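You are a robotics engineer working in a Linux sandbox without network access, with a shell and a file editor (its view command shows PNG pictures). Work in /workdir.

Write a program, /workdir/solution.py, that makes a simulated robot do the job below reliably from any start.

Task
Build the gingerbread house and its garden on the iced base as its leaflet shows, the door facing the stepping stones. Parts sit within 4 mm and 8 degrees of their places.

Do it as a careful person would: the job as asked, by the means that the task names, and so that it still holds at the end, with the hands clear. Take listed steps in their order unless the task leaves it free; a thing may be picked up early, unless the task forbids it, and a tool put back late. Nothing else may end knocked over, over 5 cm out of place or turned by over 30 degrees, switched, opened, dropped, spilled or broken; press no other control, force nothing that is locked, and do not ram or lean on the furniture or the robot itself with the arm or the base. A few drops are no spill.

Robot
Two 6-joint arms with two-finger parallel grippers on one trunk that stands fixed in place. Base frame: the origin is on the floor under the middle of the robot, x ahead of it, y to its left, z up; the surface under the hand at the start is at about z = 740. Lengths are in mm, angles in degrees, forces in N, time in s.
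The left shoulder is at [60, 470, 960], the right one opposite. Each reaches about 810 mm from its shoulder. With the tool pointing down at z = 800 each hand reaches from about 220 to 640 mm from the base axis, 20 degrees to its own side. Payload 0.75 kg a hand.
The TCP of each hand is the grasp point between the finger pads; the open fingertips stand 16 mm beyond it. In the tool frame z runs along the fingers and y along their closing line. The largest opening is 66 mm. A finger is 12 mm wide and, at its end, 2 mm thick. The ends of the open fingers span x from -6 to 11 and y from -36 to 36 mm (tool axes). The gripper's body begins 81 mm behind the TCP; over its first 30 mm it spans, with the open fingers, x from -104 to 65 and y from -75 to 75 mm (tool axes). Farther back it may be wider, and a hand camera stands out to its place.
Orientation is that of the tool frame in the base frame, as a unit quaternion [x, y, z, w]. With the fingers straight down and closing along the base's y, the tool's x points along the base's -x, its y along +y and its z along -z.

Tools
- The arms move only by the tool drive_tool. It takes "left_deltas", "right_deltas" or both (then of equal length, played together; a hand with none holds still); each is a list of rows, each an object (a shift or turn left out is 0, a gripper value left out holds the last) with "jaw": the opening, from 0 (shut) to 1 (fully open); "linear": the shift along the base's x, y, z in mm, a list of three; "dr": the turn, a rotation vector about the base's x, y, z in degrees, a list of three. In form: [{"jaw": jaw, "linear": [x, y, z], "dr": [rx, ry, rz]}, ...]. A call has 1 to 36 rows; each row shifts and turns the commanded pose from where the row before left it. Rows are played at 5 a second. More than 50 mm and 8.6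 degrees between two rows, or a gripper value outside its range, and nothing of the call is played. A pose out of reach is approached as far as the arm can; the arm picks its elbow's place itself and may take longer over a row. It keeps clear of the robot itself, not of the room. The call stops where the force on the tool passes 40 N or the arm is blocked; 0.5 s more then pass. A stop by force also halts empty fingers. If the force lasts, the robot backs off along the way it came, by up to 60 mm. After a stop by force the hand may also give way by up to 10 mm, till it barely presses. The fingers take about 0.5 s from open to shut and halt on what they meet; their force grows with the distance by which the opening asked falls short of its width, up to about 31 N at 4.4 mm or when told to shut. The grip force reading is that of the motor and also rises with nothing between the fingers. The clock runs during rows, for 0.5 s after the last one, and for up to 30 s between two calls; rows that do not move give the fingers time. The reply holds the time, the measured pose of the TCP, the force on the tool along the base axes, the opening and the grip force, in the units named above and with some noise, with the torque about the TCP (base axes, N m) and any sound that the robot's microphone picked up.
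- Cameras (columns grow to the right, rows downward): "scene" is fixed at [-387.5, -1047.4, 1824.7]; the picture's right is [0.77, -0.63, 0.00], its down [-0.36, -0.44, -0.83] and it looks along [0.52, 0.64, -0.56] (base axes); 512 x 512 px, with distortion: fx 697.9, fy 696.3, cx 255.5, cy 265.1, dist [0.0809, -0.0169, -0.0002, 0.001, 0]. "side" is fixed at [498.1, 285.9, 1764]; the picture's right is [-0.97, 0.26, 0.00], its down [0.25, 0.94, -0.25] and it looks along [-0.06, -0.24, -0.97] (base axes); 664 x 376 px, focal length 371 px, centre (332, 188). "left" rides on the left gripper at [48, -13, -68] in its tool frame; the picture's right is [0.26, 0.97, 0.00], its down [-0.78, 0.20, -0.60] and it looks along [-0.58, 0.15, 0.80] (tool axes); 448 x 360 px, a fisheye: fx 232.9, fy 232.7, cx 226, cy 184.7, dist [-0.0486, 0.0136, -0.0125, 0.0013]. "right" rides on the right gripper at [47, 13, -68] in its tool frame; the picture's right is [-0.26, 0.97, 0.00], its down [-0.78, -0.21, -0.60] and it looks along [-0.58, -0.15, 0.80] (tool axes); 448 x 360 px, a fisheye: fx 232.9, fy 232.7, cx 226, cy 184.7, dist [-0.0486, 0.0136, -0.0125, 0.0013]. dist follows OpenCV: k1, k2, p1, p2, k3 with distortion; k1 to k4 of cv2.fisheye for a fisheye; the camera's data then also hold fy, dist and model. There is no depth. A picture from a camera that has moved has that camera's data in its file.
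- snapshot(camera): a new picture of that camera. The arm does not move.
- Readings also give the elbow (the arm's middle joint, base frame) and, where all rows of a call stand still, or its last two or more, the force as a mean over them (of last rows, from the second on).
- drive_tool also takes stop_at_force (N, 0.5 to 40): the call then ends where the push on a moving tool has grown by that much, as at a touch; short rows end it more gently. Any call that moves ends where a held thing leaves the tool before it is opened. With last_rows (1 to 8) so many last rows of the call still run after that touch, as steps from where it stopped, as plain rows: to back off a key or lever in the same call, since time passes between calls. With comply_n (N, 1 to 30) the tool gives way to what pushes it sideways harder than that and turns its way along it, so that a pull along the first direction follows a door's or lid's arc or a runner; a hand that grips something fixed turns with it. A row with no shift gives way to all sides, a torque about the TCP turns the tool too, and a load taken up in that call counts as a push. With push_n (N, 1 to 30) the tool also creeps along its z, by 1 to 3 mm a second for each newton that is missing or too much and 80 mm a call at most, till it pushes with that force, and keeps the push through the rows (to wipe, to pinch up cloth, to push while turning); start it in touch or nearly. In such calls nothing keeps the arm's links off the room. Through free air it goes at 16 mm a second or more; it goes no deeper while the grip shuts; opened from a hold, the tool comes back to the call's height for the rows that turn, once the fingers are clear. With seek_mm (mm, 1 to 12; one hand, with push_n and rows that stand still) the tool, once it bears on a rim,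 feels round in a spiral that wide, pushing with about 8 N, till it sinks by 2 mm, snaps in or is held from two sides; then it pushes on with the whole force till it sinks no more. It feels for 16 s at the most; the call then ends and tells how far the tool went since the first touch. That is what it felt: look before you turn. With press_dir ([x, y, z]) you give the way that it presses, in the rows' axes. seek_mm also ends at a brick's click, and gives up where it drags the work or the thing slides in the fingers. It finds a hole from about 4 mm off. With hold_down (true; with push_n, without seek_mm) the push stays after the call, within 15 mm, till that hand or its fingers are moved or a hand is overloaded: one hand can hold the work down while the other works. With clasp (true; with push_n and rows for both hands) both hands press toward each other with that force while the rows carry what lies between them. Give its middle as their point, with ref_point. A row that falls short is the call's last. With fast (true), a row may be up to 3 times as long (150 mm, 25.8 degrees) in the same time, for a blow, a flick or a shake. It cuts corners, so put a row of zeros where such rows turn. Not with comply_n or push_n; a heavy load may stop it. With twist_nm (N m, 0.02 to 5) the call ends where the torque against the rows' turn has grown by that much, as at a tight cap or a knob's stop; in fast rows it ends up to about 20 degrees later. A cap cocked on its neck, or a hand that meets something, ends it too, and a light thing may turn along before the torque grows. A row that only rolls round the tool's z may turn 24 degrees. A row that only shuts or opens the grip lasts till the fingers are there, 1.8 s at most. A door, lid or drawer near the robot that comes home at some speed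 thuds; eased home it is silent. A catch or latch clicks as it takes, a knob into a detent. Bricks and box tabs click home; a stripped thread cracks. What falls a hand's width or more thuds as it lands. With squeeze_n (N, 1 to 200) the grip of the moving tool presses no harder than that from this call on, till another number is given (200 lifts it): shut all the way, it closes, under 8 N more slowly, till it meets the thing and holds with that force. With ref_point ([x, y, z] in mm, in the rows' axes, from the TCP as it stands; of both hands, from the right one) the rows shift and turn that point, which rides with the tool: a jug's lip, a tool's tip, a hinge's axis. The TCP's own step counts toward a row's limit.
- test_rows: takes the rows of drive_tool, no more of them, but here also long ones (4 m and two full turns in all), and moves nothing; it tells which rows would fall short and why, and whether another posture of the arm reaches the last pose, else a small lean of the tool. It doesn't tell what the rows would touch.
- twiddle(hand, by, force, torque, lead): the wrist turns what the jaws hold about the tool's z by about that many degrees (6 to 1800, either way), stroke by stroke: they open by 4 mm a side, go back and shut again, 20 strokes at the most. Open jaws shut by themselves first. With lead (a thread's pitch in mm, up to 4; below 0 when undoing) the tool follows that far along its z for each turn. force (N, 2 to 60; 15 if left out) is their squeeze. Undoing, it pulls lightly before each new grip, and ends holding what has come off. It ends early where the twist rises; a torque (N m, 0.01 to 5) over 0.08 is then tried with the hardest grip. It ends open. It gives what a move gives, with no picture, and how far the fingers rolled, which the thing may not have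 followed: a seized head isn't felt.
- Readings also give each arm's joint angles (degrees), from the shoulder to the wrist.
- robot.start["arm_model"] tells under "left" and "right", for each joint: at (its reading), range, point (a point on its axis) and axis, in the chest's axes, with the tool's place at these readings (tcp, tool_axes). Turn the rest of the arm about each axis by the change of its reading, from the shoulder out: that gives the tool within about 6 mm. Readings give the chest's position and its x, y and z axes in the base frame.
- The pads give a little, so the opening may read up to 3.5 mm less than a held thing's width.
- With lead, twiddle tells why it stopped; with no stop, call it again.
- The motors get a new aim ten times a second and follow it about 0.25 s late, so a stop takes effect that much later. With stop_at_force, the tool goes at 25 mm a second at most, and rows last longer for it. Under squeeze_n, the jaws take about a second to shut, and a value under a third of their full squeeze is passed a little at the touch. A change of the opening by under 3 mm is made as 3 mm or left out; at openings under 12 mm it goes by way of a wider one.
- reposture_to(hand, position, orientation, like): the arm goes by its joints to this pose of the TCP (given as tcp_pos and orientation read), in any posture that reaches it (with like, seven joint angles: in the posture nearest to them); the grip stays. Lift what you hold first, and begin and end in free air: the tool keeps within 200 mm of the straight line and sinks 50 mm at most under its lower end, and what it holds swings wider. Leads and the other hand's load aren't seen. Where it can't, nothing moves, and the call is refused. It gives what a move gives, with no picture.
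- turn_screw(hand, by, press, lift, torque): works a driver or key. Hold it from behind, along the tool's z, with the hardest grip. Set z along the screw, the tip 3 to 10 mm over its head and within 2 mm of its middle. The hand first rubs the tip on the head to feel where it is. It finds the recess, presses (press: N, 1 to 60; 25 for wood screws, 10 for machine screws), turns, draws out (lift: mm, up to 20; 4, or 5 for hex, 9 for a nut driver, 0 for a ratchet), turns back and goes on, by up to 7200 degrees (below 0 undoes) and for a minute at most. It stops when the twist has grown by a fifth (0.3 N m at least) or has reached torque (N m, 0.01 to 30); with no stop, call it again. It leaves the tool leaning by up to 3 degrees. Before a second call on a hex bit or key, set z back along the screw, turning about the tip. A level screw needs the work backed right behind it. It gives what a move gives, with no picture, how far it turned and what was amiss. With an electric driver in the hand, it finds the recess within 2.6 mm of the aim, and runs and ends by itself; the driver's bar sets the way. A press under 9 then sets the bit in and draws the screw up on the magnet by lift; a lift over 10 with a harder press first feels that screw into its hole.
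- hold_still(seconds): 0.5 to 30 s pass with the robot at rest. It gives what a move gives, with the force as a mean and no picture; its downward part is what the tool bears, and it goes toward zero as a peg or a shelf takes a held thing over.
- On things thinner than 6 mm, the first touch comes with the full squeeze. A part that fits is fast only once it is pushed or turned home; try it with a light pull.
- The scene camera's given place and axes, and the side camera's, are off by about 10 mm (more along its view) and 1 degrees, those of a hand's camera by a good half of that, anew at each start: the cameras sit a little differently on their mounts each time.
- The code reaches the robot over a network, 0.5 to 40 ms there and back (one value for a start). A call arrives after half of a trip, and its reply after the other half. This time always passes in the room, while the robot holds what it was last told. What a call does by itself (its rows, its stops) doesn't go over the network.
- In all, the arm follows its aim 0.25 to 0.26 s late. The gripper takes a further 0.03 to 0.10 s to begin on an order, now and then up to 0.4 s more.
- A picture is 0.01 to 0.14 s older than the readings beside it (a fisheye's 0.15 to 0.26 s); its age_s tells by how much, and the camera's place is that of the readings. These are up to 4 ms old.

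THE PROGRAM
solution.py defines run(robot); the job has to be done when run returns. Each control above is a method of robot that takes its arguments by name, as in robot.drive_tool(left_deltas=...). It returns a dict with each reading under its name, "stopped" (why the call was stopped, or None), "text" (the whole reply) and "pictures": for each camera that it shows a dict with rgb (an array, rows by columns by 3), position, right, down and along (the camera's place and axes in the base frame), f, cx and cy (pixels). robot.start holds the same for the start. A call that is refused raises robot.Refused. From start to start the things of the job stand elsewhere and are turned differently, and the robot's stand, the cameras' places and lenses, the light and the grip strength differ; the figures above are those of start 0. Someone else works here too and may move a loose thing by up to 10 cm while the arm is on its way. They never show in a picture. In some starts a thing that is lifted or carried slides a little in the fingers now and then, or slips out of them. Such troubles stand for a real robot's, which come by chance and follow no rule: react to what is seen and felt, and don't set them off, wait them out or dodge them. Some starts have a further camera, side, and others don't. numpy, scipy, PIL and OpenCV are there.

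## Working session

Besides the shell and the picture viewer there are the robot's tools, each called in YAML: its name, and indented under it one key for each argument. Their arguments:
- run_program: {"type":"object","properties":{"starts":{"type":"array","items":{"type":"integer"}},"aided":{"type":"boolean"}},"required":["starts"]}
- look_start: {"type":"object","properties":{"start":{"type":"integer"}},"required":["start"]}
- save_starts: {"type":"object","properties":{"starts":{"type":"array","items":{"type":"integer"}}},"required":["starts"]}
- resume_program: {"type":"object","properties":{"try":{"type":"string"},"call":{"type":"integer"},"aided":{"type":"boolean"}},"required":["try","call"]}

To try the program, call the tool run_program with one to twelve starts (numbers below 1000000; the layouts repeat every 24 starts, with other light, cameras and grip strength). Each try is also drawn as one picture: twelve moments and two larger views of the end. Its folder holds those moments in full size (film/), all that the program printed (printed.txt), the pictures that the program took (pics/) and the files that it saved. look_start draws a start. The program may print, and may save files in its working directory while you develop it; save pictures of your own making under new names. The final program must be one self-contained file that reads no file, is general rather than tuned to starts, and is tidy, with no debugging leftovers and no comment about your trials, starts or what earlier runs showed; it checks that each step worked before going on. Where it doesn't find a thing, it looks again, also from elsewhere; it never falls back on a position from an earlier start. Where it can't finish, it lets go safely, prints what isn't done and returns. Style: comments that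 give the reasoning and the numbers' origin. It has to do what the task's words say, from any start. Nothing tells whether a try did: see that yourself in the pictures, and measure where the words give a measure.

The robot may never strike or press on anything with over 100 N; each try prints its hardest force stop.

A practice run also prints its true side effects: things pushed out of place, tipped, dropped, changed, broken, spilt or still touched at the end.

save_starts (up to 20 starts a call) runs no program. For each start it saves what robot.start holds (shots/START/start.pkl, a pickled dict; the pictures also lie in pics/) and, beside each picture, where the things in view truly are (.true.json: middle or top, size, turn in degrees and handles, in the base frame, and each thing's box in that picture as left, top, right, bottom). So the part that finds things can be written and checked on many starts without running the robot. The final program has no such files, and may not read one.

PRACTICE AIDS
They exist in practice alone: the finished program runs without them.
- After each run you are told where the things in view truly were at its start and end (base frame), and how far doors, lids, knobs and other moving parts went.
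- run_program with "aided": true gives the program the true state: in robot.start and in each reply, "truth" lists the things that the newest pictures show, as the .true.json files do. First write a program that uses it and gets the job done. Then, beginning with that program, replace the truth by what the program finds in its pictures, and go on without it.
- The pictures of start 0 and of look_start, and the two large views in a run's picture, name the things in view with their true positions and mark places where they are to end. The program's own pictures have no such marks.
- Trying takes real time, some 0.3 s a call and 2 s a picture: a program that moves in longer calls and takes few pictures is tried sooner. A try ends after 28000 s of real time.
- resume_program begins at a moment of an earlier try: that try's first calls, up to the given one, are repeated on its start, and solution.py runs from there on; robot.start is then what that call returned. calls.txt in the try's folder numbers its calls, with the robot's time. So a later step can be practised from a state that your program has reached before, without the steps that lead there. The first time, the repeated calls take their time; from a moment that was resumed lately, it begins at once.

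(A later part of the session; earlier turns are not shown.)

run_program:
  starts: [144,145,146,147,148,149,150,151,152,153,154,155]
  aided: true

```text
start 144: the program ran to its end; ended at 2827 s after 2009 calls; force stops 0; side effects: none; picture: runs/037_start144/film.png
truly, at the start (base frame, mm): iced base middle [505.0, 56.0, 749.0], turned 179.0 degrees; side wall middle [463.0, 319.0, 775.0], turned -86.0 degrees; footed tree half middle [378.0, 357.0, 779.0], turned -86.0 degrees; pointed tree half middle [385.0, 268.0, 782.0], turned -86.0 degrees; side wall middle [504.0, 322.0, 775.0], turned -86.0 degrees; footed tree half middle [426.0, 271.0, 779.0], turned -86.0 degrees; pointed tree half middle [419.0, 361.0, 782.0], turned -86.0 degrees; door gable middle [586.0, 329.0, 791.0], turned -86.0 degrees; window gable middle [545.0, 325.0, 791.0], turned -86.0 degrees; chocolate fence middle [336.0, 375.0, 764.0], turned -86.0 degrees; chocolate fence middle [341.0, 309.0, 764.0], turned -86.0 degrees; chocolate fence middle [346.0, 244.0, 764.0], turned -86.0 degrees; lollipop middle [394.0, -201.0, 776.0], turned -178.0 degrees; roof panel middle [557.0, -132.0, 755.0], turned -6.0 degrees; lollipop middle [552.0, -277.0, 747.0], turned 61.0 degrees; roof panel middle [700.0, -283.0, 755.0], turned -146.0 degrees
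truly, at the end (base frame, mm): iced base middle [360.0, 50.0, 749.0], turned -177.0 degrees; side wall middle [439.0, 27.0, 779.0], turned -87.0 degrees; footed tree half middle [269.0, 62.0, 782.0], turned -177.0 degrees; pointed tree half middle [269.0, 61.0, 795.0], turned -86.0 degrees; side wall middle [355.0, 22.0, 779.0], turned -87.0 degrees; footed tree half middle [274.0, -13.0, 782.0], turned 3.0 degrees; pointed tree half middle [274.0, -14.0, 795.0], turned 93.0 degrees; door gable middle [394.0, 64.0, 803.0], turned 3.0 degrees; window gable middle [398.0, -16.0, 803.0], turned 3.0 degrees; chocolate fence middle [264.0, 125.0, 768.0], turned 3.0 degrees; chocolate fence middle [325.0, 128.0, 768.0], turned -177.0 degrees; chocolate fence middle [451.0, 136.0, 768.0], turned 3.0 degrees; lollipop middle [442.0, 109.0, 776.0], turned 48.0 degrees; roof panel middle [359.0, 23.0, 832.0], turned -177.0 degrees; lollipop middle [356.0, 104.0, 776.0], turned -132.0 degrees; roof panel middle [433.0, 27.0, 832.0], turned 3.0 degrees
Looking again: the right hand has lost its load.
Looking again: the base is no longer where it was.
Looking again: the lollipop does not go in.
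Looking again: the right hand has lost its load.
The house and its garden are built.

start 145: the program ran to its end; ended at 2475 s after 1508 calls; force stops 0; side effects: none; picture: runs/037_start145/film.png
truly, at the start (base frame, mm): iced base middle [556.0, 67.0, 749.0], turned 174.0 degrees; side wall middle [495.0, 310.0, 775.0], turned -91.0 degrees; footed tree half middle [413.0, 356.0, 779.0], turned -91.0 degrees; pointed tree half middle [412.0, 266.0, 782.0], turned -91.0 degrees; side wall middle [536.0, 310.0, 775.0], turned -91.0 degrees; footed tree half middle [453.0, 265.0, 779.0], turned -91.0 degrees; pointed tree half middle [454.0, 355.0, 782.0], turned -91.0 degrees; door gable middle [618.0, 309.0, 791.0], turned -91.0 degrees; window gable middle [577.0, 309.0, 791.0], turned -91.0 degrees; chocolate fence middle [372.0, 377.0, 764.0], turned -91.0 degrees; chocolate fence middle [372.0, 311.0, 764.0], turned -91.0 degrees; chocolate fence middle [371.0, 245.0, 764.0], turned -91.0 degrees; lollipop middle [375.0, -121.0, 747.0], turned 175.0 degrees; roof panel middle [223.0, -213.0, 755.0], turned -25.0 degrees; lollipop middle [308.0, -15.0, 747.0], turned 91.0 degrees; roof panel middle [768.0, -276.0, 755.0], turned -113.0 degrees
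truly, at the end (base frame, mm): iced base middle [362.0, 76.0, 749.0], turned -179.0 degrees; side wall middle [440.0, 48.0, 779.0], turned -90.0 degrees; footed tree half middle [272.0, 93.0, 782.0], turned 0.0 degrees; pointed tree half middle [273.0, 18.0, 795.0], turned -90.0 degrees; side wall middle [356.0, 47.0, 779.0], turned -90.0 degrees; footed tree half middle [272.0, 19.0, 782.0], turned 0.0 degrees; pointed tree half middle [273.0, 94.0, 795.0], turned 90.0 degrees; door gable middle [397.0, 88.0, 803.0], turned 0.0 degrees; window gable middle [397.0, 7.0, 803.0], turned 0.0 degrees; chocolate fence middle [374.0, 377.0, 764.0], turned -91.0 degrees; chocolate fence middle [373.0, 311.0, 764.0], turned -91.0 degrees; chocolate fence middle [373.0, 245.0, 764.0], turned -91.0 degrees; lollipop middle [375.0, -121.0, 747.0], turned 175.0 degrees; roof panel middle [360.0, 47.0, 832.0], turned 180.0 degrees; lollipop middle [308.0, -114.0, 747.0], turned 57.0 degrees; roof panel middle [434.0, 48.0, 832.0], turned 0.0 degrees
Looking again: the footed tree has been knocked.
The footed tree is not at its place.
Looking again: the stem is no longer where it was.
Looking again: no stem can be reached.
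Looking again: no stem can be reached.
Looking again: no stem can be reached.

start 146: the program ran to its end; ended at 3133 s after 1970 calls; force stops 1, the hardest at 40 N; side effects: house fir low2 broken; picture: runs/037_start146/film.png
truly, at the start (base frame, mm): iced base middle [472.0, 41.0, 749.0], turned 86.0 degrees; side wall middle [464.0, 318.0, 775.0], turned -89.0 degrees; footed tree half middle [382.0, 362.0, 779.0], turned -89.0 degrees; pointed tree half middle [383.0, 272.0, 782.0], turned -89.0 degrees; side wall middle [505.0, 319.0, 775.0], turned -89.0 degrees; footed tree half middle [424.0, 273.0, 779.0], turned -89.0 degrees; pointed tree half middle [423.0, 363.0, 782.0], turned -89.0 degrees; door gable middle [587.0, 320.0, 791.0], turned -89.0 degrees; window gable middle [546.0, 319.0, 791.0], turned -89.0 degrees; chocolate fence middle [340.0, 382.0, 764.0], turned -89.0 degrees; chocolate fence middle [341.0, 316.0, 764.0], turned -89.0 degrees; chocolate fence middle [342.0, 250.0, 764.0], turned -89.0 degrees; lollipop middle [747.0, -249.0, 747.0], turned -103.0 degrees; roof panel middle [555.0, -223.0, 755.0], turned -10.0 degrees; lollipop middle [632.0, -54.0, 747.0], turned -4.0 degrees; roof panel middle [658.0, -200.0, 755.0], turned 0.0 degrees
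truly, at the end (base frame, mm): iced base middle [329.0, 24.0, 749.0], turned 91.0 degrees; side wall middle [301.0, -53.0, 779.0], turned -179.0 degrees; footed tree half middle [345.0, 114.0, 782.0], turned 91.0 degrees; pointed tree half middle [344.0, 115.0, 795.0], turned -177.0 degrees; side wall middle [301.0, 31.0, 779.0], turned 1.0 degrees; footed tree half middle [269.0, 112.0, 781.0], turned -89.0 degrees; pointed tree half middle [270.0, 111.0, 795.0], turned -179.0 degrees; door gable middle [341.0, -10.0, 803.0], turned -89.0 degrees; window gable middle [260.0, -11.0, 803.0], turned -89.0 degrees; chocolate fence middle [408.0, 117.0, 768.0], turned 91.0 degrees; chocolate fence middle [412.0, -71.0, 768.0], turned 91.0 degrees; chocolate fence middle [409.0, 54.0, 768.0], turned -89.0 degrees; lollipop middle [380.0, 29.0, 776.0], turned -103.0 degrees; roof panel middle [302.0, 27.0, 832.0], turned 91.0 degrees; lollipop middle [384.0, -61.0, 776.0], turned -156.0 degrees; roof panel middle [300.0, -47.0, 832.0], turned -89.0 degrees
Looking again: the footed tree has been knocked.
The footed tree is not at its place.
Looking again: no footed tree can be reached.
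Looking again: the base is no longer where it was.
The house and its garden are built.

start 147: the program ran to its end; ended at 2108 s after 1282 calls; force stops 0; side effects: none; picture: runs/037_start147/film.png
truly, at the start (base frame, mm): iced base middle [449.0, 77.0, 749.0], turned 180.0 degrees; side wall middle [467.0, 318.0, 775.0], turned -89.0 degrees; footed tree half middle [384.0, 361.0, 779.0], turned -89.0 degrees; pointed tree half middle [386.0, 271.0, 782.0], turned -89.0 degrees; side wall middle [508.0, 319.0, 775.0], turned -89.0 degrees; footed tree half middle [427.0, 272.0, 779.0], turned -89.0 degrees; pointed tree half middle [425.0, 362.0, 782.0], turned -89.0 degrees; door gable middle [590.0, 321.0, 791.0], turned -89.0 degrees; window gable middle [549.0, 320.0, 791.0], turned -89.0 degrees; chocolate fence middle [342.0, 381.0, 764.0], turned -89.0 degrees; chocolate fence middle [344.0, 315.0, 764.0], turned -89.0 degrees; chocolate fence middle [345.0, 249.0, 764.0], turned -89.0 degrees; lollipop middle [361.0, -136.0, 747.0], turned 164.0 degrees; roof panel middle [554.0, -166.0, 755.0], turned 14.0 degrees; lollipop middle [281.0, -287.0, 747.0], turned 37.0 degrees; roof panel middle [731.0, -183.0, 755.0], turned -8.0 degrees
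truly, at the end (base frame, mm): iced base middle [347.0, 55.0, 749.0], turned -178.0 degrees; side wall middle [425.0, 30.0, 779.0], turned -88.0 degrees; footed tree half middle [257.0, 70.0, 782.0], turned -178.0 degrees; pointed tree half middle [257.0, 69.0, 795.0], turned -88.0 degrees; side wall middle [342.0, 27.0, 779.0], turned -88.0 degrees; footed tree half middle [260.0, -5.0, 782.0], turned 2.0 degrees; pointed tree half middle [260.0, -6.0, 795.0], turned 92.0 degrees; door gable middle [382.0, 69.0, 803.0], turned 2.0 degrees; window gable middle [385.0, -12.0, 803.0], turned 2.0 degrees; chocolate fence middle [253.0, 133.0, 768.0], turned 2.0 degrees; chocolate fence middle [315.0, 135.0, 768.0], turned -178.0 degrees; chocolate fence middle [440.0, 139.0, 768.0], turned 2.0 degrees; lollipop middle [343.0, 109.0, 776.0], turned -30.0 degrees; roof panel middle [347.0, 28.0, 832.0], turned -178.0 degrees; lollipop middle [430.0, 112.0, 776.0], turned 22.0 degrees; roof panel middle [421.0, 32.0, 832.0], turned 2.0 degrees
The house and its garden are built.

start 148: the program did not end by itself; ended at 187 s after 113 calls; force stops 0; side effects: none; picture: runs/037_start148/film.png
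truly, at the start (base frame, mm): iced base middle [506.0, 42.0, 749.0], turned 92.0 degrees; side wall middle [536.0, 318.0, 775.0], turned -81.0 degrees; footed tree half middle [449.0, 350.0, 779.0], turned -81.0 degrees; pointed tree half middle [462.0, 261.0, 782.0], turned -81.0 degrees; side wall middle [577.0, 324.0, 775.0], turned -81.0 degrees; footed tree half middle [503.0, 267.0, 779.0], turned -81.0 degrees; pointed tree half middle [489.0, 356.0, 782.0], turned -81.0 degrees; door gable middle [658.0, 336.0, 791.0], turned -81.0 degrees; window gable middle [617.0, 330.0, 791.0], turned -81.0 degrees; chocolate fence middle [405.0, 364.0, 764.0], turned -81.0 degrees; chocolate fence middle [415.0, 299.0, 764.0], turned -81.0 degrees; chocolate fence middle [425.0, 234.0, 764.0], turned -81.0 degrees; lollipop middle [324.0, -1.0, 747.0], turned 147.0 degrees; roof panel middle [547.0, -183.0, 755.0], turned -24.0 degrees; lollipop middle [680.0, -104.0, 747.0], turned -105.0 degrees; roof panel middle [658.0, -200.0, 755.0], turned 0.0 degrees
truly, at the end (base frame, mm): iced base middle [506.0, 42.0, 749.0], turned 92.0 degrees; side wall middle [536.0, 318.0, 775.0], turned -81.0 degrees; footed tree half middle [449.0, 350.0, 779.0], turned -81.0 degrees; pointed tree half middle [462.0, 261.0, 782.0], turned -81.0 degrees; side wall middle [577.0, 324.0, 775.0], turned -81.0 degrees; footed tree half middle [503.0, 267.0, 779.0], turned -81.0 degrees; pointed tree half middle [489.0, 356.0, 782.0], turned -81.0 degrees; door gable middle [658.0, 336.0, 791.0], turned -81.0 degrees; window gable middle [617.0, 330.0, 791.0], turned -81.0 degrees; chocolate fence middle [405.0, 364.0, 764.0], turned -81.0 degrees; chocolate fence middle [415.0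, 299.0, 764.0], turned -81.0 degrees; chocolate fence middle [425.0, 234.0, 764.0], turned -81.0 degrees; lollipop middle [324.0, -1.0, 747.0], turned 147.0 degrees; roof panel middle [547.0, -183.0, 755.0], turned -24.0 degrees; lollipop middle [680.0, -104.0, 747.0], turned -105.0 degrees; roof panel middle [658.0, -200.0, 755.0], turned 0.0 degrees

start 149: the program ran to its end; ended at 1791 s after 1261 calls; force stops 0; side effects: none; picture: runs/037_start149/film.png
truly, at the start (base frame, mm): iced base middle [544.0, 73.0, 749.0], turned -89.0 degrees; side wall middle [486.0, 367.0, 775.0], turned -90.0 degrees; footed tree half middle [403.0, 411.0, 779.0], turned -90.0 degrees; pointed tree half middle [404.0, 321.0, 782.0], turned -90.0 degrees; side wall middle [527.0, 367.0, 775.0], turned -90.0 degrees; footed tree half middle [445.0, 322.0, 779.0], turned -90.0 degrees; pointed tree half middle [444.0, 412.0, 782.0], turned -90.0 degrees; door gable middle [609.0, 368.0, 791.0], turned -90.0 degrees; window gable middle [568.0, 368.0, 791.0], turned -90.0 degrees; chocolate fence middle [362.0, 432.0, 764.0], turned -90.0 degrees; chocolate fence middle [363.0, 366.0, 764.0], turned -90.0 degrees; chocolate fence middle [363.0, 300.0, 764.0], turned -90.0 degrees; lollipop middle [368.0, 126.0, 747.0], turned 61.0 degrees; roof panel middle [553.0, -154.0, 755.0], turned 2.0 degrees; lollipop middle [402.0, 184.0, 747.0], turned -169.0 degrees; roof panel middle [675.0, -192.0, 755.0], turned 6.0 degrees
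truly, at the end (base frame, mm): iced base middle [323.0, 85.0, 749.0], turned -94.0 degrees; side wall middle [356.0, 159.0, 779.0], turned 176.0 degrees; footed tree half middle [301.0, -4.0, 782.0], turned -94.0 degrees; pointed tree half middle [300.0, -4.0, 795.0], turned -3.0 degrees; side wall middle [350.0, 76.0, 779.0], turned -4.0 degrees; footed tree half middle [375.0, -8.0, 782.0], turned 86.0 degrees; pointed tree half middle [375.0, -10.0, 795.0], turned 176.0 degrees; door gable middle [313.0, 119.0, 803.0], turned 86.0 degrees; window gable middle [394.0, 114.0, 803.0], turned -94.0 degrees; chocolate fence middle [236.0, -2.0, 768.0], turned -94.0 degrees; chocolate fence middle [240.0, 61.0, 768.0], turned -94.0 degrees; chocolate fence middle [249.0, 186.0, 768.0], turned 86.0 degrees; lollipop middle [269.0, 88.0, 776.0], turned 109.0 degrees; roof panel middle [350.0, 80.0, 832.0], turned -94.0 degrees; lollipop middle [278.0, 175.0, 776.0], turned -24.0 degrees; roof panel middle [356.0, 153.0, 832.0], turned 86.0 degrees
The house and its garden are built.

start 150: the program ran to its end; ended at 2155 s after 1482 calls; force stops 0; side effects: none; picture: runs/037_start150/film.png
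truly, at the start (base frame, mm): iced base middle [509.0, 30.0, 749.0], turned -94.0 degrees; side wall middle [462.0, 342.0, 775.0], turned -94.0 degrees; footed tree half middle [383.0, 393.0, 779.0], turned -94.0 degrees; pointed tree half middle [377.0, 303.0, 782.0], turned -94.0 degrees; side wall middle [503.0, 339.0, 775.0], turned -94.0 degrees; footed tree half middle [418.0, 300.0, 779.0], turned -94.0 degrees; pointed tree half middle [424.0, 390.0, 782.0], turned -94.0 degrees; door gable middle [584.0, 334.0, 791.0], turned -94.0 degrees; window gable middle [544.0, 337.0, 791.0], turned -94.0 degrees; chocolate fence middle [343.0, 416.0, 764.0], turned -94.0 degrees; chocolate fence middle [339.0, 351.0, 764.0], turned -94.0 degrees; chocolate fence middle [335.0, 285.0, 764.0], turned -94.0 degrees; lollipop middle [582.0, -364.0, 741.0], turned 166.0 degrees; roof panel middle [578.0, -215.0, 755.0], turned -5.0 degrees; lollipop middle [325.0, -135.0, 747.0], turned 176.0 degrees; roof panel middle [722.0, -279.0, 755.0], turned -111.0 degrees
truly, at the end (base frame, mm): iced base middle [338.0, 77.0, 749.0], turned -98.0 degrees; side wall middle [376.0, 149.0, 779.0], turned 172.0 degrees; footed tree half middle [309.0, -10.0, 782.0], turned 82.0 degrees; pointed tree half middle [309.0, -11.0, 795.0], turned 172.0 degrees; side wall middle [364.0, 66.0, 779.0], turned -8.0 degrees; footed tree half middle [383.0, -20.0, 782.0], turned 82.0 degrees; pointed tree half middle [383.0, -20.0, 795.0], turned 173.0 degrees; door gable middle [330.0, 112.0, 803.0], turned 82.0 degrees; window gable middle [410.0, 101.0, 803.0], turned -98.0 degrees; chocolate fence middle [246.0, -3.0, 768.0], turned -98.0 degrees; chocolate fence middle [254.0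, 57.0, 768.0], turned -98.0 degrees; chocolate fence middle [271.0, 181.0, 768.0], turned 82.0 degrees; lollipop middle [300.0, 169.0, 776.0], turned 150.0 degrees; roof panel middle [366.0, 70.0, 832.0], turned -98.0 degrees; lollipop middle [287.0, 84.0, 776.0], turned 127.0 degrees; roof panel middle [375.0, 143.0, 832.0], turned 82.0 degrees
Looking again: the stem is no longer where it was.
The house and its garden are built.

start 151: the program ran to its end; ended at 1234 s after 906 calls; force stops 0; side effects: house fir low1 is still touched; picture: runs/037_start151/film.png
truly, at the start (base frame, mm): iced base middle [552.0, -20.0, 749.0], turned 22.0 degrees; side wall middle [570.0, 287.0, 775.0], turned -81.0 degrees; footed tree half middle [482.0, 319.0, 779.0], turned -81.0 degrees; pointed tree half middle [496.0, 230.0, 782.0], turned -81.0 degrees; side wall middle [610.0, 294.0, 775.0], turned -81.0 degrees; footed tree half middle [536.0, 237.0, 779.0], turned -81.0 degrees; pointed tree half middle [522.0, 326.0, 782.0], turned -81.0 degrees; door gable middle [691.0, 306.0, 791.0], turned -81.0 degrees; window gable middle [651.0, 300.0, 791.0], turned -81.0 degrees; chocolate fence middle [438.0, 334.0, 764.0], turned -81.0 degrees; chocolate fence middle [448.0, 269.0, 764.0], turned -81.0 degrees; chocolate fence middle [458.0, 204.0, 764.0], turned -81.0 degrees; lollipop middle [590.0, -344.0, 747.0], turned 9.0 degrees; roof panel middle [615.0, -239.0, 755.0], turned 0.0 degrees; lollipop middle [322.0, -270.0, 747.0], turned 114.0 degrees; roof panel middle [708.0, -266.0, 755.0], turned -1.0 degrees
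truly, at the end (base frame, mm): iced base middle [394.0, -15.0, 749.0], turned 31.0 degrees; side wall middle [313.0, -31.0, 779.0], turned -58.0 degrees; footed tree half middle [305.0, 300.0, 997.0], turned -35.0 degrees; pointed tree half middle [390.0, 231.0, 782.0], turned -82.0 degrees; side wall middle [385.0, 13.0, 779.0], turned -58.0 degrees; footed tree half middle [441.0, 81.0, 782.0], turned -148.0 degrees; pointed tree half middle [419.0, 326.0, 782.0], turned -82.0 degrees; door gable middle [369.0, -43.0, 803.0], turned -148.0 degrees; window gable middle [328.0, 24.0, 803.0], turned -148.0 degrees; chocolate fence middle [340.0, 336.0, 764.0], turned -82.0 degrees; chocolate fence middle [349.0, 271.0, 764.0], turned -82.0 degrees; chocolate fence middle [358.0, 205.0, 764.0], turned -82.0 degrees; lollipop middle [590.0, -344.0, 747.0], turned 9.0 degrees; roof panel middle [380.0, 9.0, 832.0], turned 32.0 degrees; lollipop middle [322.0, -270.0, 747.0], turned 114.0 degrees; roof panel middle [316.0, -28.0, 832.0], turned -148.0 degrees
Looking again: the footed tree cannot be passed on.
Looking again: the footed tree cannot be passed on.
Looking again: the footed tree cannot be passed on.
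Looking again: the footed tree cannot be passed on.

start 152: the program ran to its end; ended at 1611 s after 1012 calls; force stops 0; side effects: house fir up2 is still touched; picture: runs/037_start152/film.png
truly, at the start (base frame, mm): iced base middle [552.0, -70.0, 749.0], turned -90.0 degrees; side wall middle [539.0, 187.0, 775.0], turned -89.0 degrees; footed tree half middle [456.0, 231.0, 779.0], turned -89.0 degrees; pointed tree half middle [457.0, 141.0, 782.0], turned -89.0 degrees; side wall middle [580.0, 187.0, 775.0], turned -89.0 degrees; footed tree half middle [498.0, 141.0, 779.0], turned -89.0 degrees; pointed tree half middle [497.0, 231.0, 782.0], turned -89.0 degrees; door gable middle [662.0, 189.0, 791.0], turned -89.0 degrees; window gable middle [621.0, 188.0, 791.0], turned -89.0 degrees; chocolate fence middle [415.0, 251.0, 764.0], turned -89.0 degrees; chocolate fence middle [416.0, 185.0, 764.0], turned -89.0 degrees; chocolate fence middle [417.0, 119.0, 764.0], turned -89.0 degrees; lollipop middle [568.0, -312.0, 747.0], turned 21.0 degrees; roof panel middle [334.0, -48.0, 755.0], turned 63.0 degrees; lollipop middle [336.0, -193.0, 748.0], turned -59.0 degrees; roof panel middle [675.0, -340.0, 755.0], turned 12.0 degrees
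truly, at the end (base frame, mm): iced base middle [314.0, -67.0, 749.0], turned -93.0 degrees; side wall middle [347.0, 8.0, 779.0], turned -3.0 degrees; footed tree half middle [291.0, -156.0, 782.0], turned 86.0 degrees; pointed tree half middle [312.0, 137.0, 782.0], turned -88.0 degrees; side wall middle [342.0, -76.0, 779.0], turned -3.0 degrees; footed tree half middle [366.0, -159.0, 782.0], turned -93.0 degrees; pointed tree half middle [308.0, 298.0, 981.0], turned -35.0 degrees; door gable middle [304.0, -32.0, 803.0], turned -93.0 degrees; window gable middle [385.0, -37.0, 803.0], turned -93.0 degrees; chocolate fence middle [274.0, 247.0, 764.0], turned -88.0 degrees; chocolate fence middle [273.0, 181.0, 765.0], turned -88.0 degrees; chocolate fence middle [278.0, 114.0, 764.0], turned -88.0 degrees; lollipop middle [568.0, -312.0, 747.0], turned 21.0 degrees; roof panel middle [342.0, -72.0, 832.0], turned -93.0 degrees; lollipop middle [544.0, -390.0, 747.0], turned -138.0 degrees; roof panel middle [346.0, 2.0, 832.0], turned 87.0 degrees
Looking again: the pointed tree cannot be passed on.
Looking again: the pointed tree cannot be passed on.
Looking again: the pointed tree cannot be passed on.
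Looking again: the pointed tree cannot be passed on.

start 153: the program ran to its end; ended at 1456 s after 917 calls; force stops 0; side effects: none; picture: runs/037_start153/film.png
truly, at the start (base frame, mm): iced base middle [447.0, -7.0, 749.0], turned 178.0 degrees; side wall middle [533.0, 222.0, 775.0], turned -88.0 degrees; footed tree half middle [449.0, 264.0, 779.0], turned -88.0 degrees; pointed tree half middle [452.0, 174.0, 782.0], turned -88.0 degrees; side wall middle [574.0, 223.0, 775.0], turned -88.0 degrees; footed tree half middle [493.0, 175.0, 779.0], turned -88.0 degrees; pointed tree half middle [490.0, 265.0, 782.0], turned -88.0 degrees; door gable middle [656.0, 226.0, 791.0], turned -88.0 degrees; window gable middle [615.0, 224.0, 791.0], turned -88.0 degrees; chocolate fence middle [408.0, 283.0, 764.0], turned -88.0 degrees; chocolate fence middle [410.0, 218.0, 764.0], turned -88.0 degrees; chocolate fence middle [412.0, 152.0, 764.0], turned -88.0 degrees; lollipop middle [309.0, -244.0, 747.0], turned 160.0 degrees; roof panel middle [561.0, -233.0, 755.0], turned 1.0 degrees; lollipop middle [383.0, -214.0, 747.0], turned 15.0 degrees; roof panel middle [687.0, -319.0, 755.0], turned 160.0 degrees
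truly, at the end (base frame, mm): iced base middle [351.0, -1.0, 749.0], turned 176.0 degrees; side wall middle [342.0, -29.0, 779.0], turned -94.0 degrees; footed tree half middle [343.0, 261.0, 779.0], turned -87.0 degrees; pointed tree half middle [347.0, 171.0, 782.0], turned -87.0 degrees; side wall middle [425.0, -34.0, 779.0], turned -94.0 degrees; footed tree half middle [388.0, 173.0, 779.0], turned -87.0 degrees; pointed tree half middle [384.0, 263.0, 782.0], turned -87.0 degrees; door gable middle [386.0, 9.0, 803.0], turned -4.0 degrees; window gable middle [381.0, -72.0, 803.0], turned -3.0 degrees; chocolate fence middle [307.0, 280.0, 764.0], turned -88.0 degrees; chocolate fence middle [309.0, 214.0, 764.0], turned -87.0 degrees; chocolate fence middle [313.0, 148.0, 764.0], turned -87.0 degrees; lollipop middle [309.0, -244.0, 747.0], turned 160.0 degrees; roof panel middle [421.0, -33.0, 832.0], turned -4.0 degrees; lollipop middle [383.0, -214.0, 747.0], turned 15.0 degrees; roof panel middle [347.0, -29.0, 832.0], turned 176.0 degrees
Looking again: the right hand has lost its load.
Looking again: no roof can be found.
Looking again: no candy stick can be reached.
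Looking again: no candy stick can be reached.
Looking again: no candy stick can be reached.
Looking again: no candy stick can be reached.

start 154: the program ran to its end; ended at 1849 s after 1315 calls; force stops 0; side effects: none; picture: runs/037_start154/film.png
truly, at the start (base frame, mm): iced base middle [509.0, -70.0, 749.0], turned -90.0 degrees; side wall middle [487.0, 214.0, 775.0], turned -95.0 degrees; footed tree half middle [409.0, 265.0, 779.0], turned -95.0 degrees; pointed tree half middle [402.0, 176.0, 782.0], turned -95.0 degrees; side wall middle [528.0, 210.0, 775.0], turned -95.0 degrees; footed tree half middle [443.0, 172.0, 779.0], turned -95.0 degrees; pointed tree half middle [450.0, 262.0, 782.0], turned -95.0 degrees; door gable middle [610.0, 204.0, 791.0], turned -95.0 degrees; window gable middle [569.0, 207.0, 791.0], turned -95.0 degrees; chocolate fence middle [370.0, 290.0, 764.0], turned -95.0 degrees; chocolate fence middle [365.0, 224.0, 764.0], turned -95.0 degrees; chocolate fence middle [360.0, 158.0, 764.0], turned -95.0 degrees; lollipop middle [277.0, 54.0, 747.0], turned 119.0 degrees; roof panel middle [552.0, -299.0, 755.0], turned 4.0 degrees; lollipop middle [642.0, -230.0, 747.0], turned 161.0 degrees; roof panel middle [758.0, -384.0, 755.0], turned -39.0 degrees
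truly, at the end (base frame, mm): iced base middle [325.0, -30.0, 749.0], turned -96.0 degrees; side wall middle [361.0, 43.0, 779.0], turned -6.0 degrees; footed tree half middle [297.0, -118.0, 782.0], turned -96.0 degrees; pointed tree half middle [373.0, -125.0, 795.0], turned 173.0 degrees; side wall middle [352.0, -40.0, 779.0], turned -6.0 degrees; footed tree half middle [373.0, -125.0, 782.0], turned -96.0 degrees; pointed tree half middle [297.0, -118.0, 795.0], turned 174.0 degrees; door gable middle [317.0, 5.0, 803.0], turned -96.0 degrees; window gable middle [397.0, -3.0, 803.0], turned -96.0 degrees; chocolate fence middle [235.0, -113.0, 768.0], turned 85.0 degrees; chocolate fence middle [254.0, 72.0, 768.0], turned 84.0 degrees; chocolate fence middle [241.0, -52.0, 768.0], turned -96.0 degrees; lollipop middle [282.0, 62.0, 776.0], turned 29.0 degrees; roof panel middle [351.0, -36.0, 832.0], turned -96.0 degrees; lollipop middle [274.0, -25.0, 776.0], turned 39.0 degrees; roof panel middle [361.0, 38.0, 832.0], turned 84.0 degrees
The house and its garden are built.

start 155: the program ran to its end; ended at 2658 s after 1819 calls; force stops 0; side effects: none; picture: runs/037_start155/film.png
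truly, at the start (base frame, mm): iced base middle [556.0, -12.0, 749.0], turned 2.0 degrees; side wall middle [444.0, 262.0, 775.0], turned -101.0 degrees; footed tree half middle [372.0, 322.0, 779.0], turned -101.0 degrees; pointed tree half middle [355.0, 234.0, 782.0], turned -101.0 degrees; side wall middle [484.0, 254.0, 775.0], turned -101.0 degrees; footed tree half middle [395.0, 226.0, 779.0], turned -101.0 degrees; pointed tree half middle [413.0, 314.0, 782.0], turned -101.0 degrees; door gable middle [564.0, 238.0, 791.0], turned -101.0 degrees; window gable middle [524.0, 246.0, 791.0], turned -101.0 degrees; chocolate fence middle [336.0, 351.0, 764.0], turned -101.0 degrees; chocolate fence middle [323.0, 286.0, 764.0], turned -101.0 degrees; chocolate fence middle [310.0, 222.0, 764.0], turned -101.0 degrees; lollipop middle [336.0, -30.0, 747.0], turned 89.0 degrees; roof panel middle [322.0, -149.0, 755.0], turned 148.0 degrees; lollipop middle [551.0, -179.0, 747.0], turned 108.0 degrees; roof panel middle [743.0, -273.0, 755.0], turned -14.0 degrees
truly, at the end (base frame, mm): iced base middle [369.0, 22.0, 749.0], turned 0.0 degrees; side wall middle [292.0, 49.0, 779.0], turned 90.0 degrees; footed tree half middle [459.0, 4.0, 782.0], turned 180.0 degrees; pointed tree half middle [459.0, 4.0, 795.0], turned -90.0 degrees; side wall middle [376.0, 49.0, 779.0], turned -90.0 degrees; footed tree half middle [459.0, 78.0, 782.0], turned -180.0 degrees; pointed tree half middle [460.0, 77.0, 795.0], turned 90.0 degrees; door gable middle [335.0, 8.0, 803.0], turned 0.0 degrees; window gable middle [335.0, 88.0, 803.0], turned 180.0 degrees; chocolate fence middle [363.0, 276.0, 764.0], turned -102.0 degrees; chocolate fence middle [323.0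, 287.0, 764.0], turned -102.0 degrees; chocolate fence middle [274.0, -59.0, 768.0], turned 180.0 degrees; lollipop middle [285.0, -32.0, 776.0], turned 180.0 degrees; roof panel middle [372.0, 50.0, 832.0], turned 0.0 degrees; lollipop middle [370.0, -32.0, 776.0], turned 180.0 degrees; roof panel middle [298.0, 49.0, 832.0], turned 180.0 degrees
Looking again: the right hand has lost its load.
Looking again: the fence cannot be passed on.
The candy stick is not at its place.
Looking again: no candy stick can be reached.
Looking again: no candy stick can be reached.
Looking again: no candy stick can be reached.
```

```bash
cd /workdir; cat tmp/nt.sh; ls runs/037_start148; cat runs/037_start148/printed.txt; tail -5 runs/037_start148/calls.txt; cat runs/037_start148/note.txt | tail; for k in 151 152; do echo == $k; tail -22 runs/037_start$k/note.txt | cut -c1-230; done
```

```text
#!/bin/bash
# nt.sh RUN_startK from to : condensed note
grep -v '\]     aim' /workdir/runs/$1/note.txt | awk -v a=${2:-0} -v b=${3:-9999} '{l=$0; sub(/^\[ */,"",l); split(l,f,/[ \]]+/); if(f[3]>=a&&f[3]<=b) print}' | sed -E 's/^\[ *[0-9]+ +([0-9]+) +([0-9]+)\]/\1 v\2/; s/ +/ /g; s/\[ /[/g; s/ \]/]/g; s/\.( |\])/\1/g' | cut -c1-${W:-170}
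calls.txt
film
film.png
note.txt
pics
printed.txt
solution.py
109 178.0 s snapshot
110 183.6 s reposture_to
111 186.3 s drive_tool
112 187.0 s drive_tool
113 187.0 s snapshot
[ 316  151  23] confirm roof [ 544. -185.  753.] 0.8 True m0.94 n238 [-0.1  0.2  0.3  0.1 -0.2  0. ] 1
[ 342  159  24] confirm roof [ 656. -202.  753.] 0.71 True m0.94 n238 [-0.5  0.3  0.7  0.2 -0.3 -0.2] 1
[ 358  168  25] confirm candy stick [ 373. -234.  758.] 0.76 True m0.80 n137 [-0.4  0.3  0.2 -0.7  0.4  0.2] 1
[ 394  178  26] confirm lollipop [322.  -2. 747.] 0.71 True m1.00 n84 [-0.7  1.1 -0.  -0.4 -2.   0.1] 1
[ 424  187  27] confirm lollipop [ 677. -105.  745.] 0.6 True m0.98 n88 [-1.   0.4 -0.  -0.7 -5.2 -0.8] 1
== 151
[2423 1201 207] verify SEATED window gable [325.  26. 803.]m0.45 n52 [ 1.4 -0.2 -0.  -0.2 -0.1 -0.1]
[2462 1218 209] verify SEATED wall [311. -30. 779.]m0.39 n61 [-0.3 -0.2 -0.   0.9 -0.5 -0.6]
[2494 1233 211] verify SEATED wall [382.  14. 779.]m0.47 n40 [-0.6 -0.   0.   1.6 -0.6 -0. ]
[2494 1233 211] review done
[2494 1233 211] take_stock missing []
[2494 1233 211] hand_over TROUBLE the footed tree cannot be passed on [('hand_over', 2350), ('plan_pass', 2047)]
[2494 1233 211] Traceback (most recent call last):
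  File "solution.py", line 2954, in run
    try: b.work(); b.wind_up(); after(b); say('TODO',[k for k,_ in b.todo()])
         ~~~~~~^^
  File "solution.py", line 2809, in work
    if self.step():
       ~~~~~~~~~^^
  File "solution.py", line 2863, in <lambda>
    f=getattr(cls,name); setattr(cls,name,lambda s,*a,**k:g(f,s,*a,**k))
                                                          ~^^^^^^^^^^^^
  File "solution.py", line 2943, in _
    if NOW['t']>LIMIT[0] or s.setbacks>MAXSET[0]: raise TimeoutError('time')
                                                  ^^^^^^^^^^^^^^^^^^^^^^^^^^
TimeoutError: time

[2498 1234 212] end; waited 2245 cpu 150 calls 906 rss 431
== 152
[3286 1594 227] verify SEATED window gable [380. -41. 803.]m0.64 n165 [-1.  -0.2  0.1  0.2  0.   0.1]
[3306 1602 228] verify SEATED wall [337. -80. 779.]m0.42 n81 [ 0.5  0.2 -0.8 -5.1 -0.8 -0.9]
[3321 1609 229] verify SEATED wall [343.   5. 779.]m0.61 n29 [-1.2 -0.1 -0.  -2.5 -0.5 -0.6]
[3321 1609 229] review done
[3321 1609 229] take_stock missing []
[3321 1609 229] hand_over TROUBLE the pointed tree cannot be passed on [('hand_over', 2350), ('plan_pass', 2047)]
[3321 1609 229] Traceback (most recent call last):
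  File "solution.py", line 2954, in run
    try: b.work(); b.wind_up(); after(b); say('TODO',[k for k,_ in b.todo()])
         ~~~~~~^^
  File "solution.py", line 2809, in work
    if self.step():
       ~~~~~~~~~^^
  File "solution.py", line 2863, in <lambda>
    f=getattr(cls,name); setattr(cls,name,lambda s,*a,**k:g(f,s,*a,**k))
                                                          ~^^^^^^^^^^^^
  File "solution.py", line 2943, in _
    if NOW['t']>LIMIT[0] or s.setbacks>MAXSET[0]: raise TimeoutError('time')
                                                  ^^^^^^^^^^^^^^^^^^^^^^^^^^
TimeoutError: time

[3326 1611 230] end; waited 2898 cpu 166 calls 1012 rss 431
```

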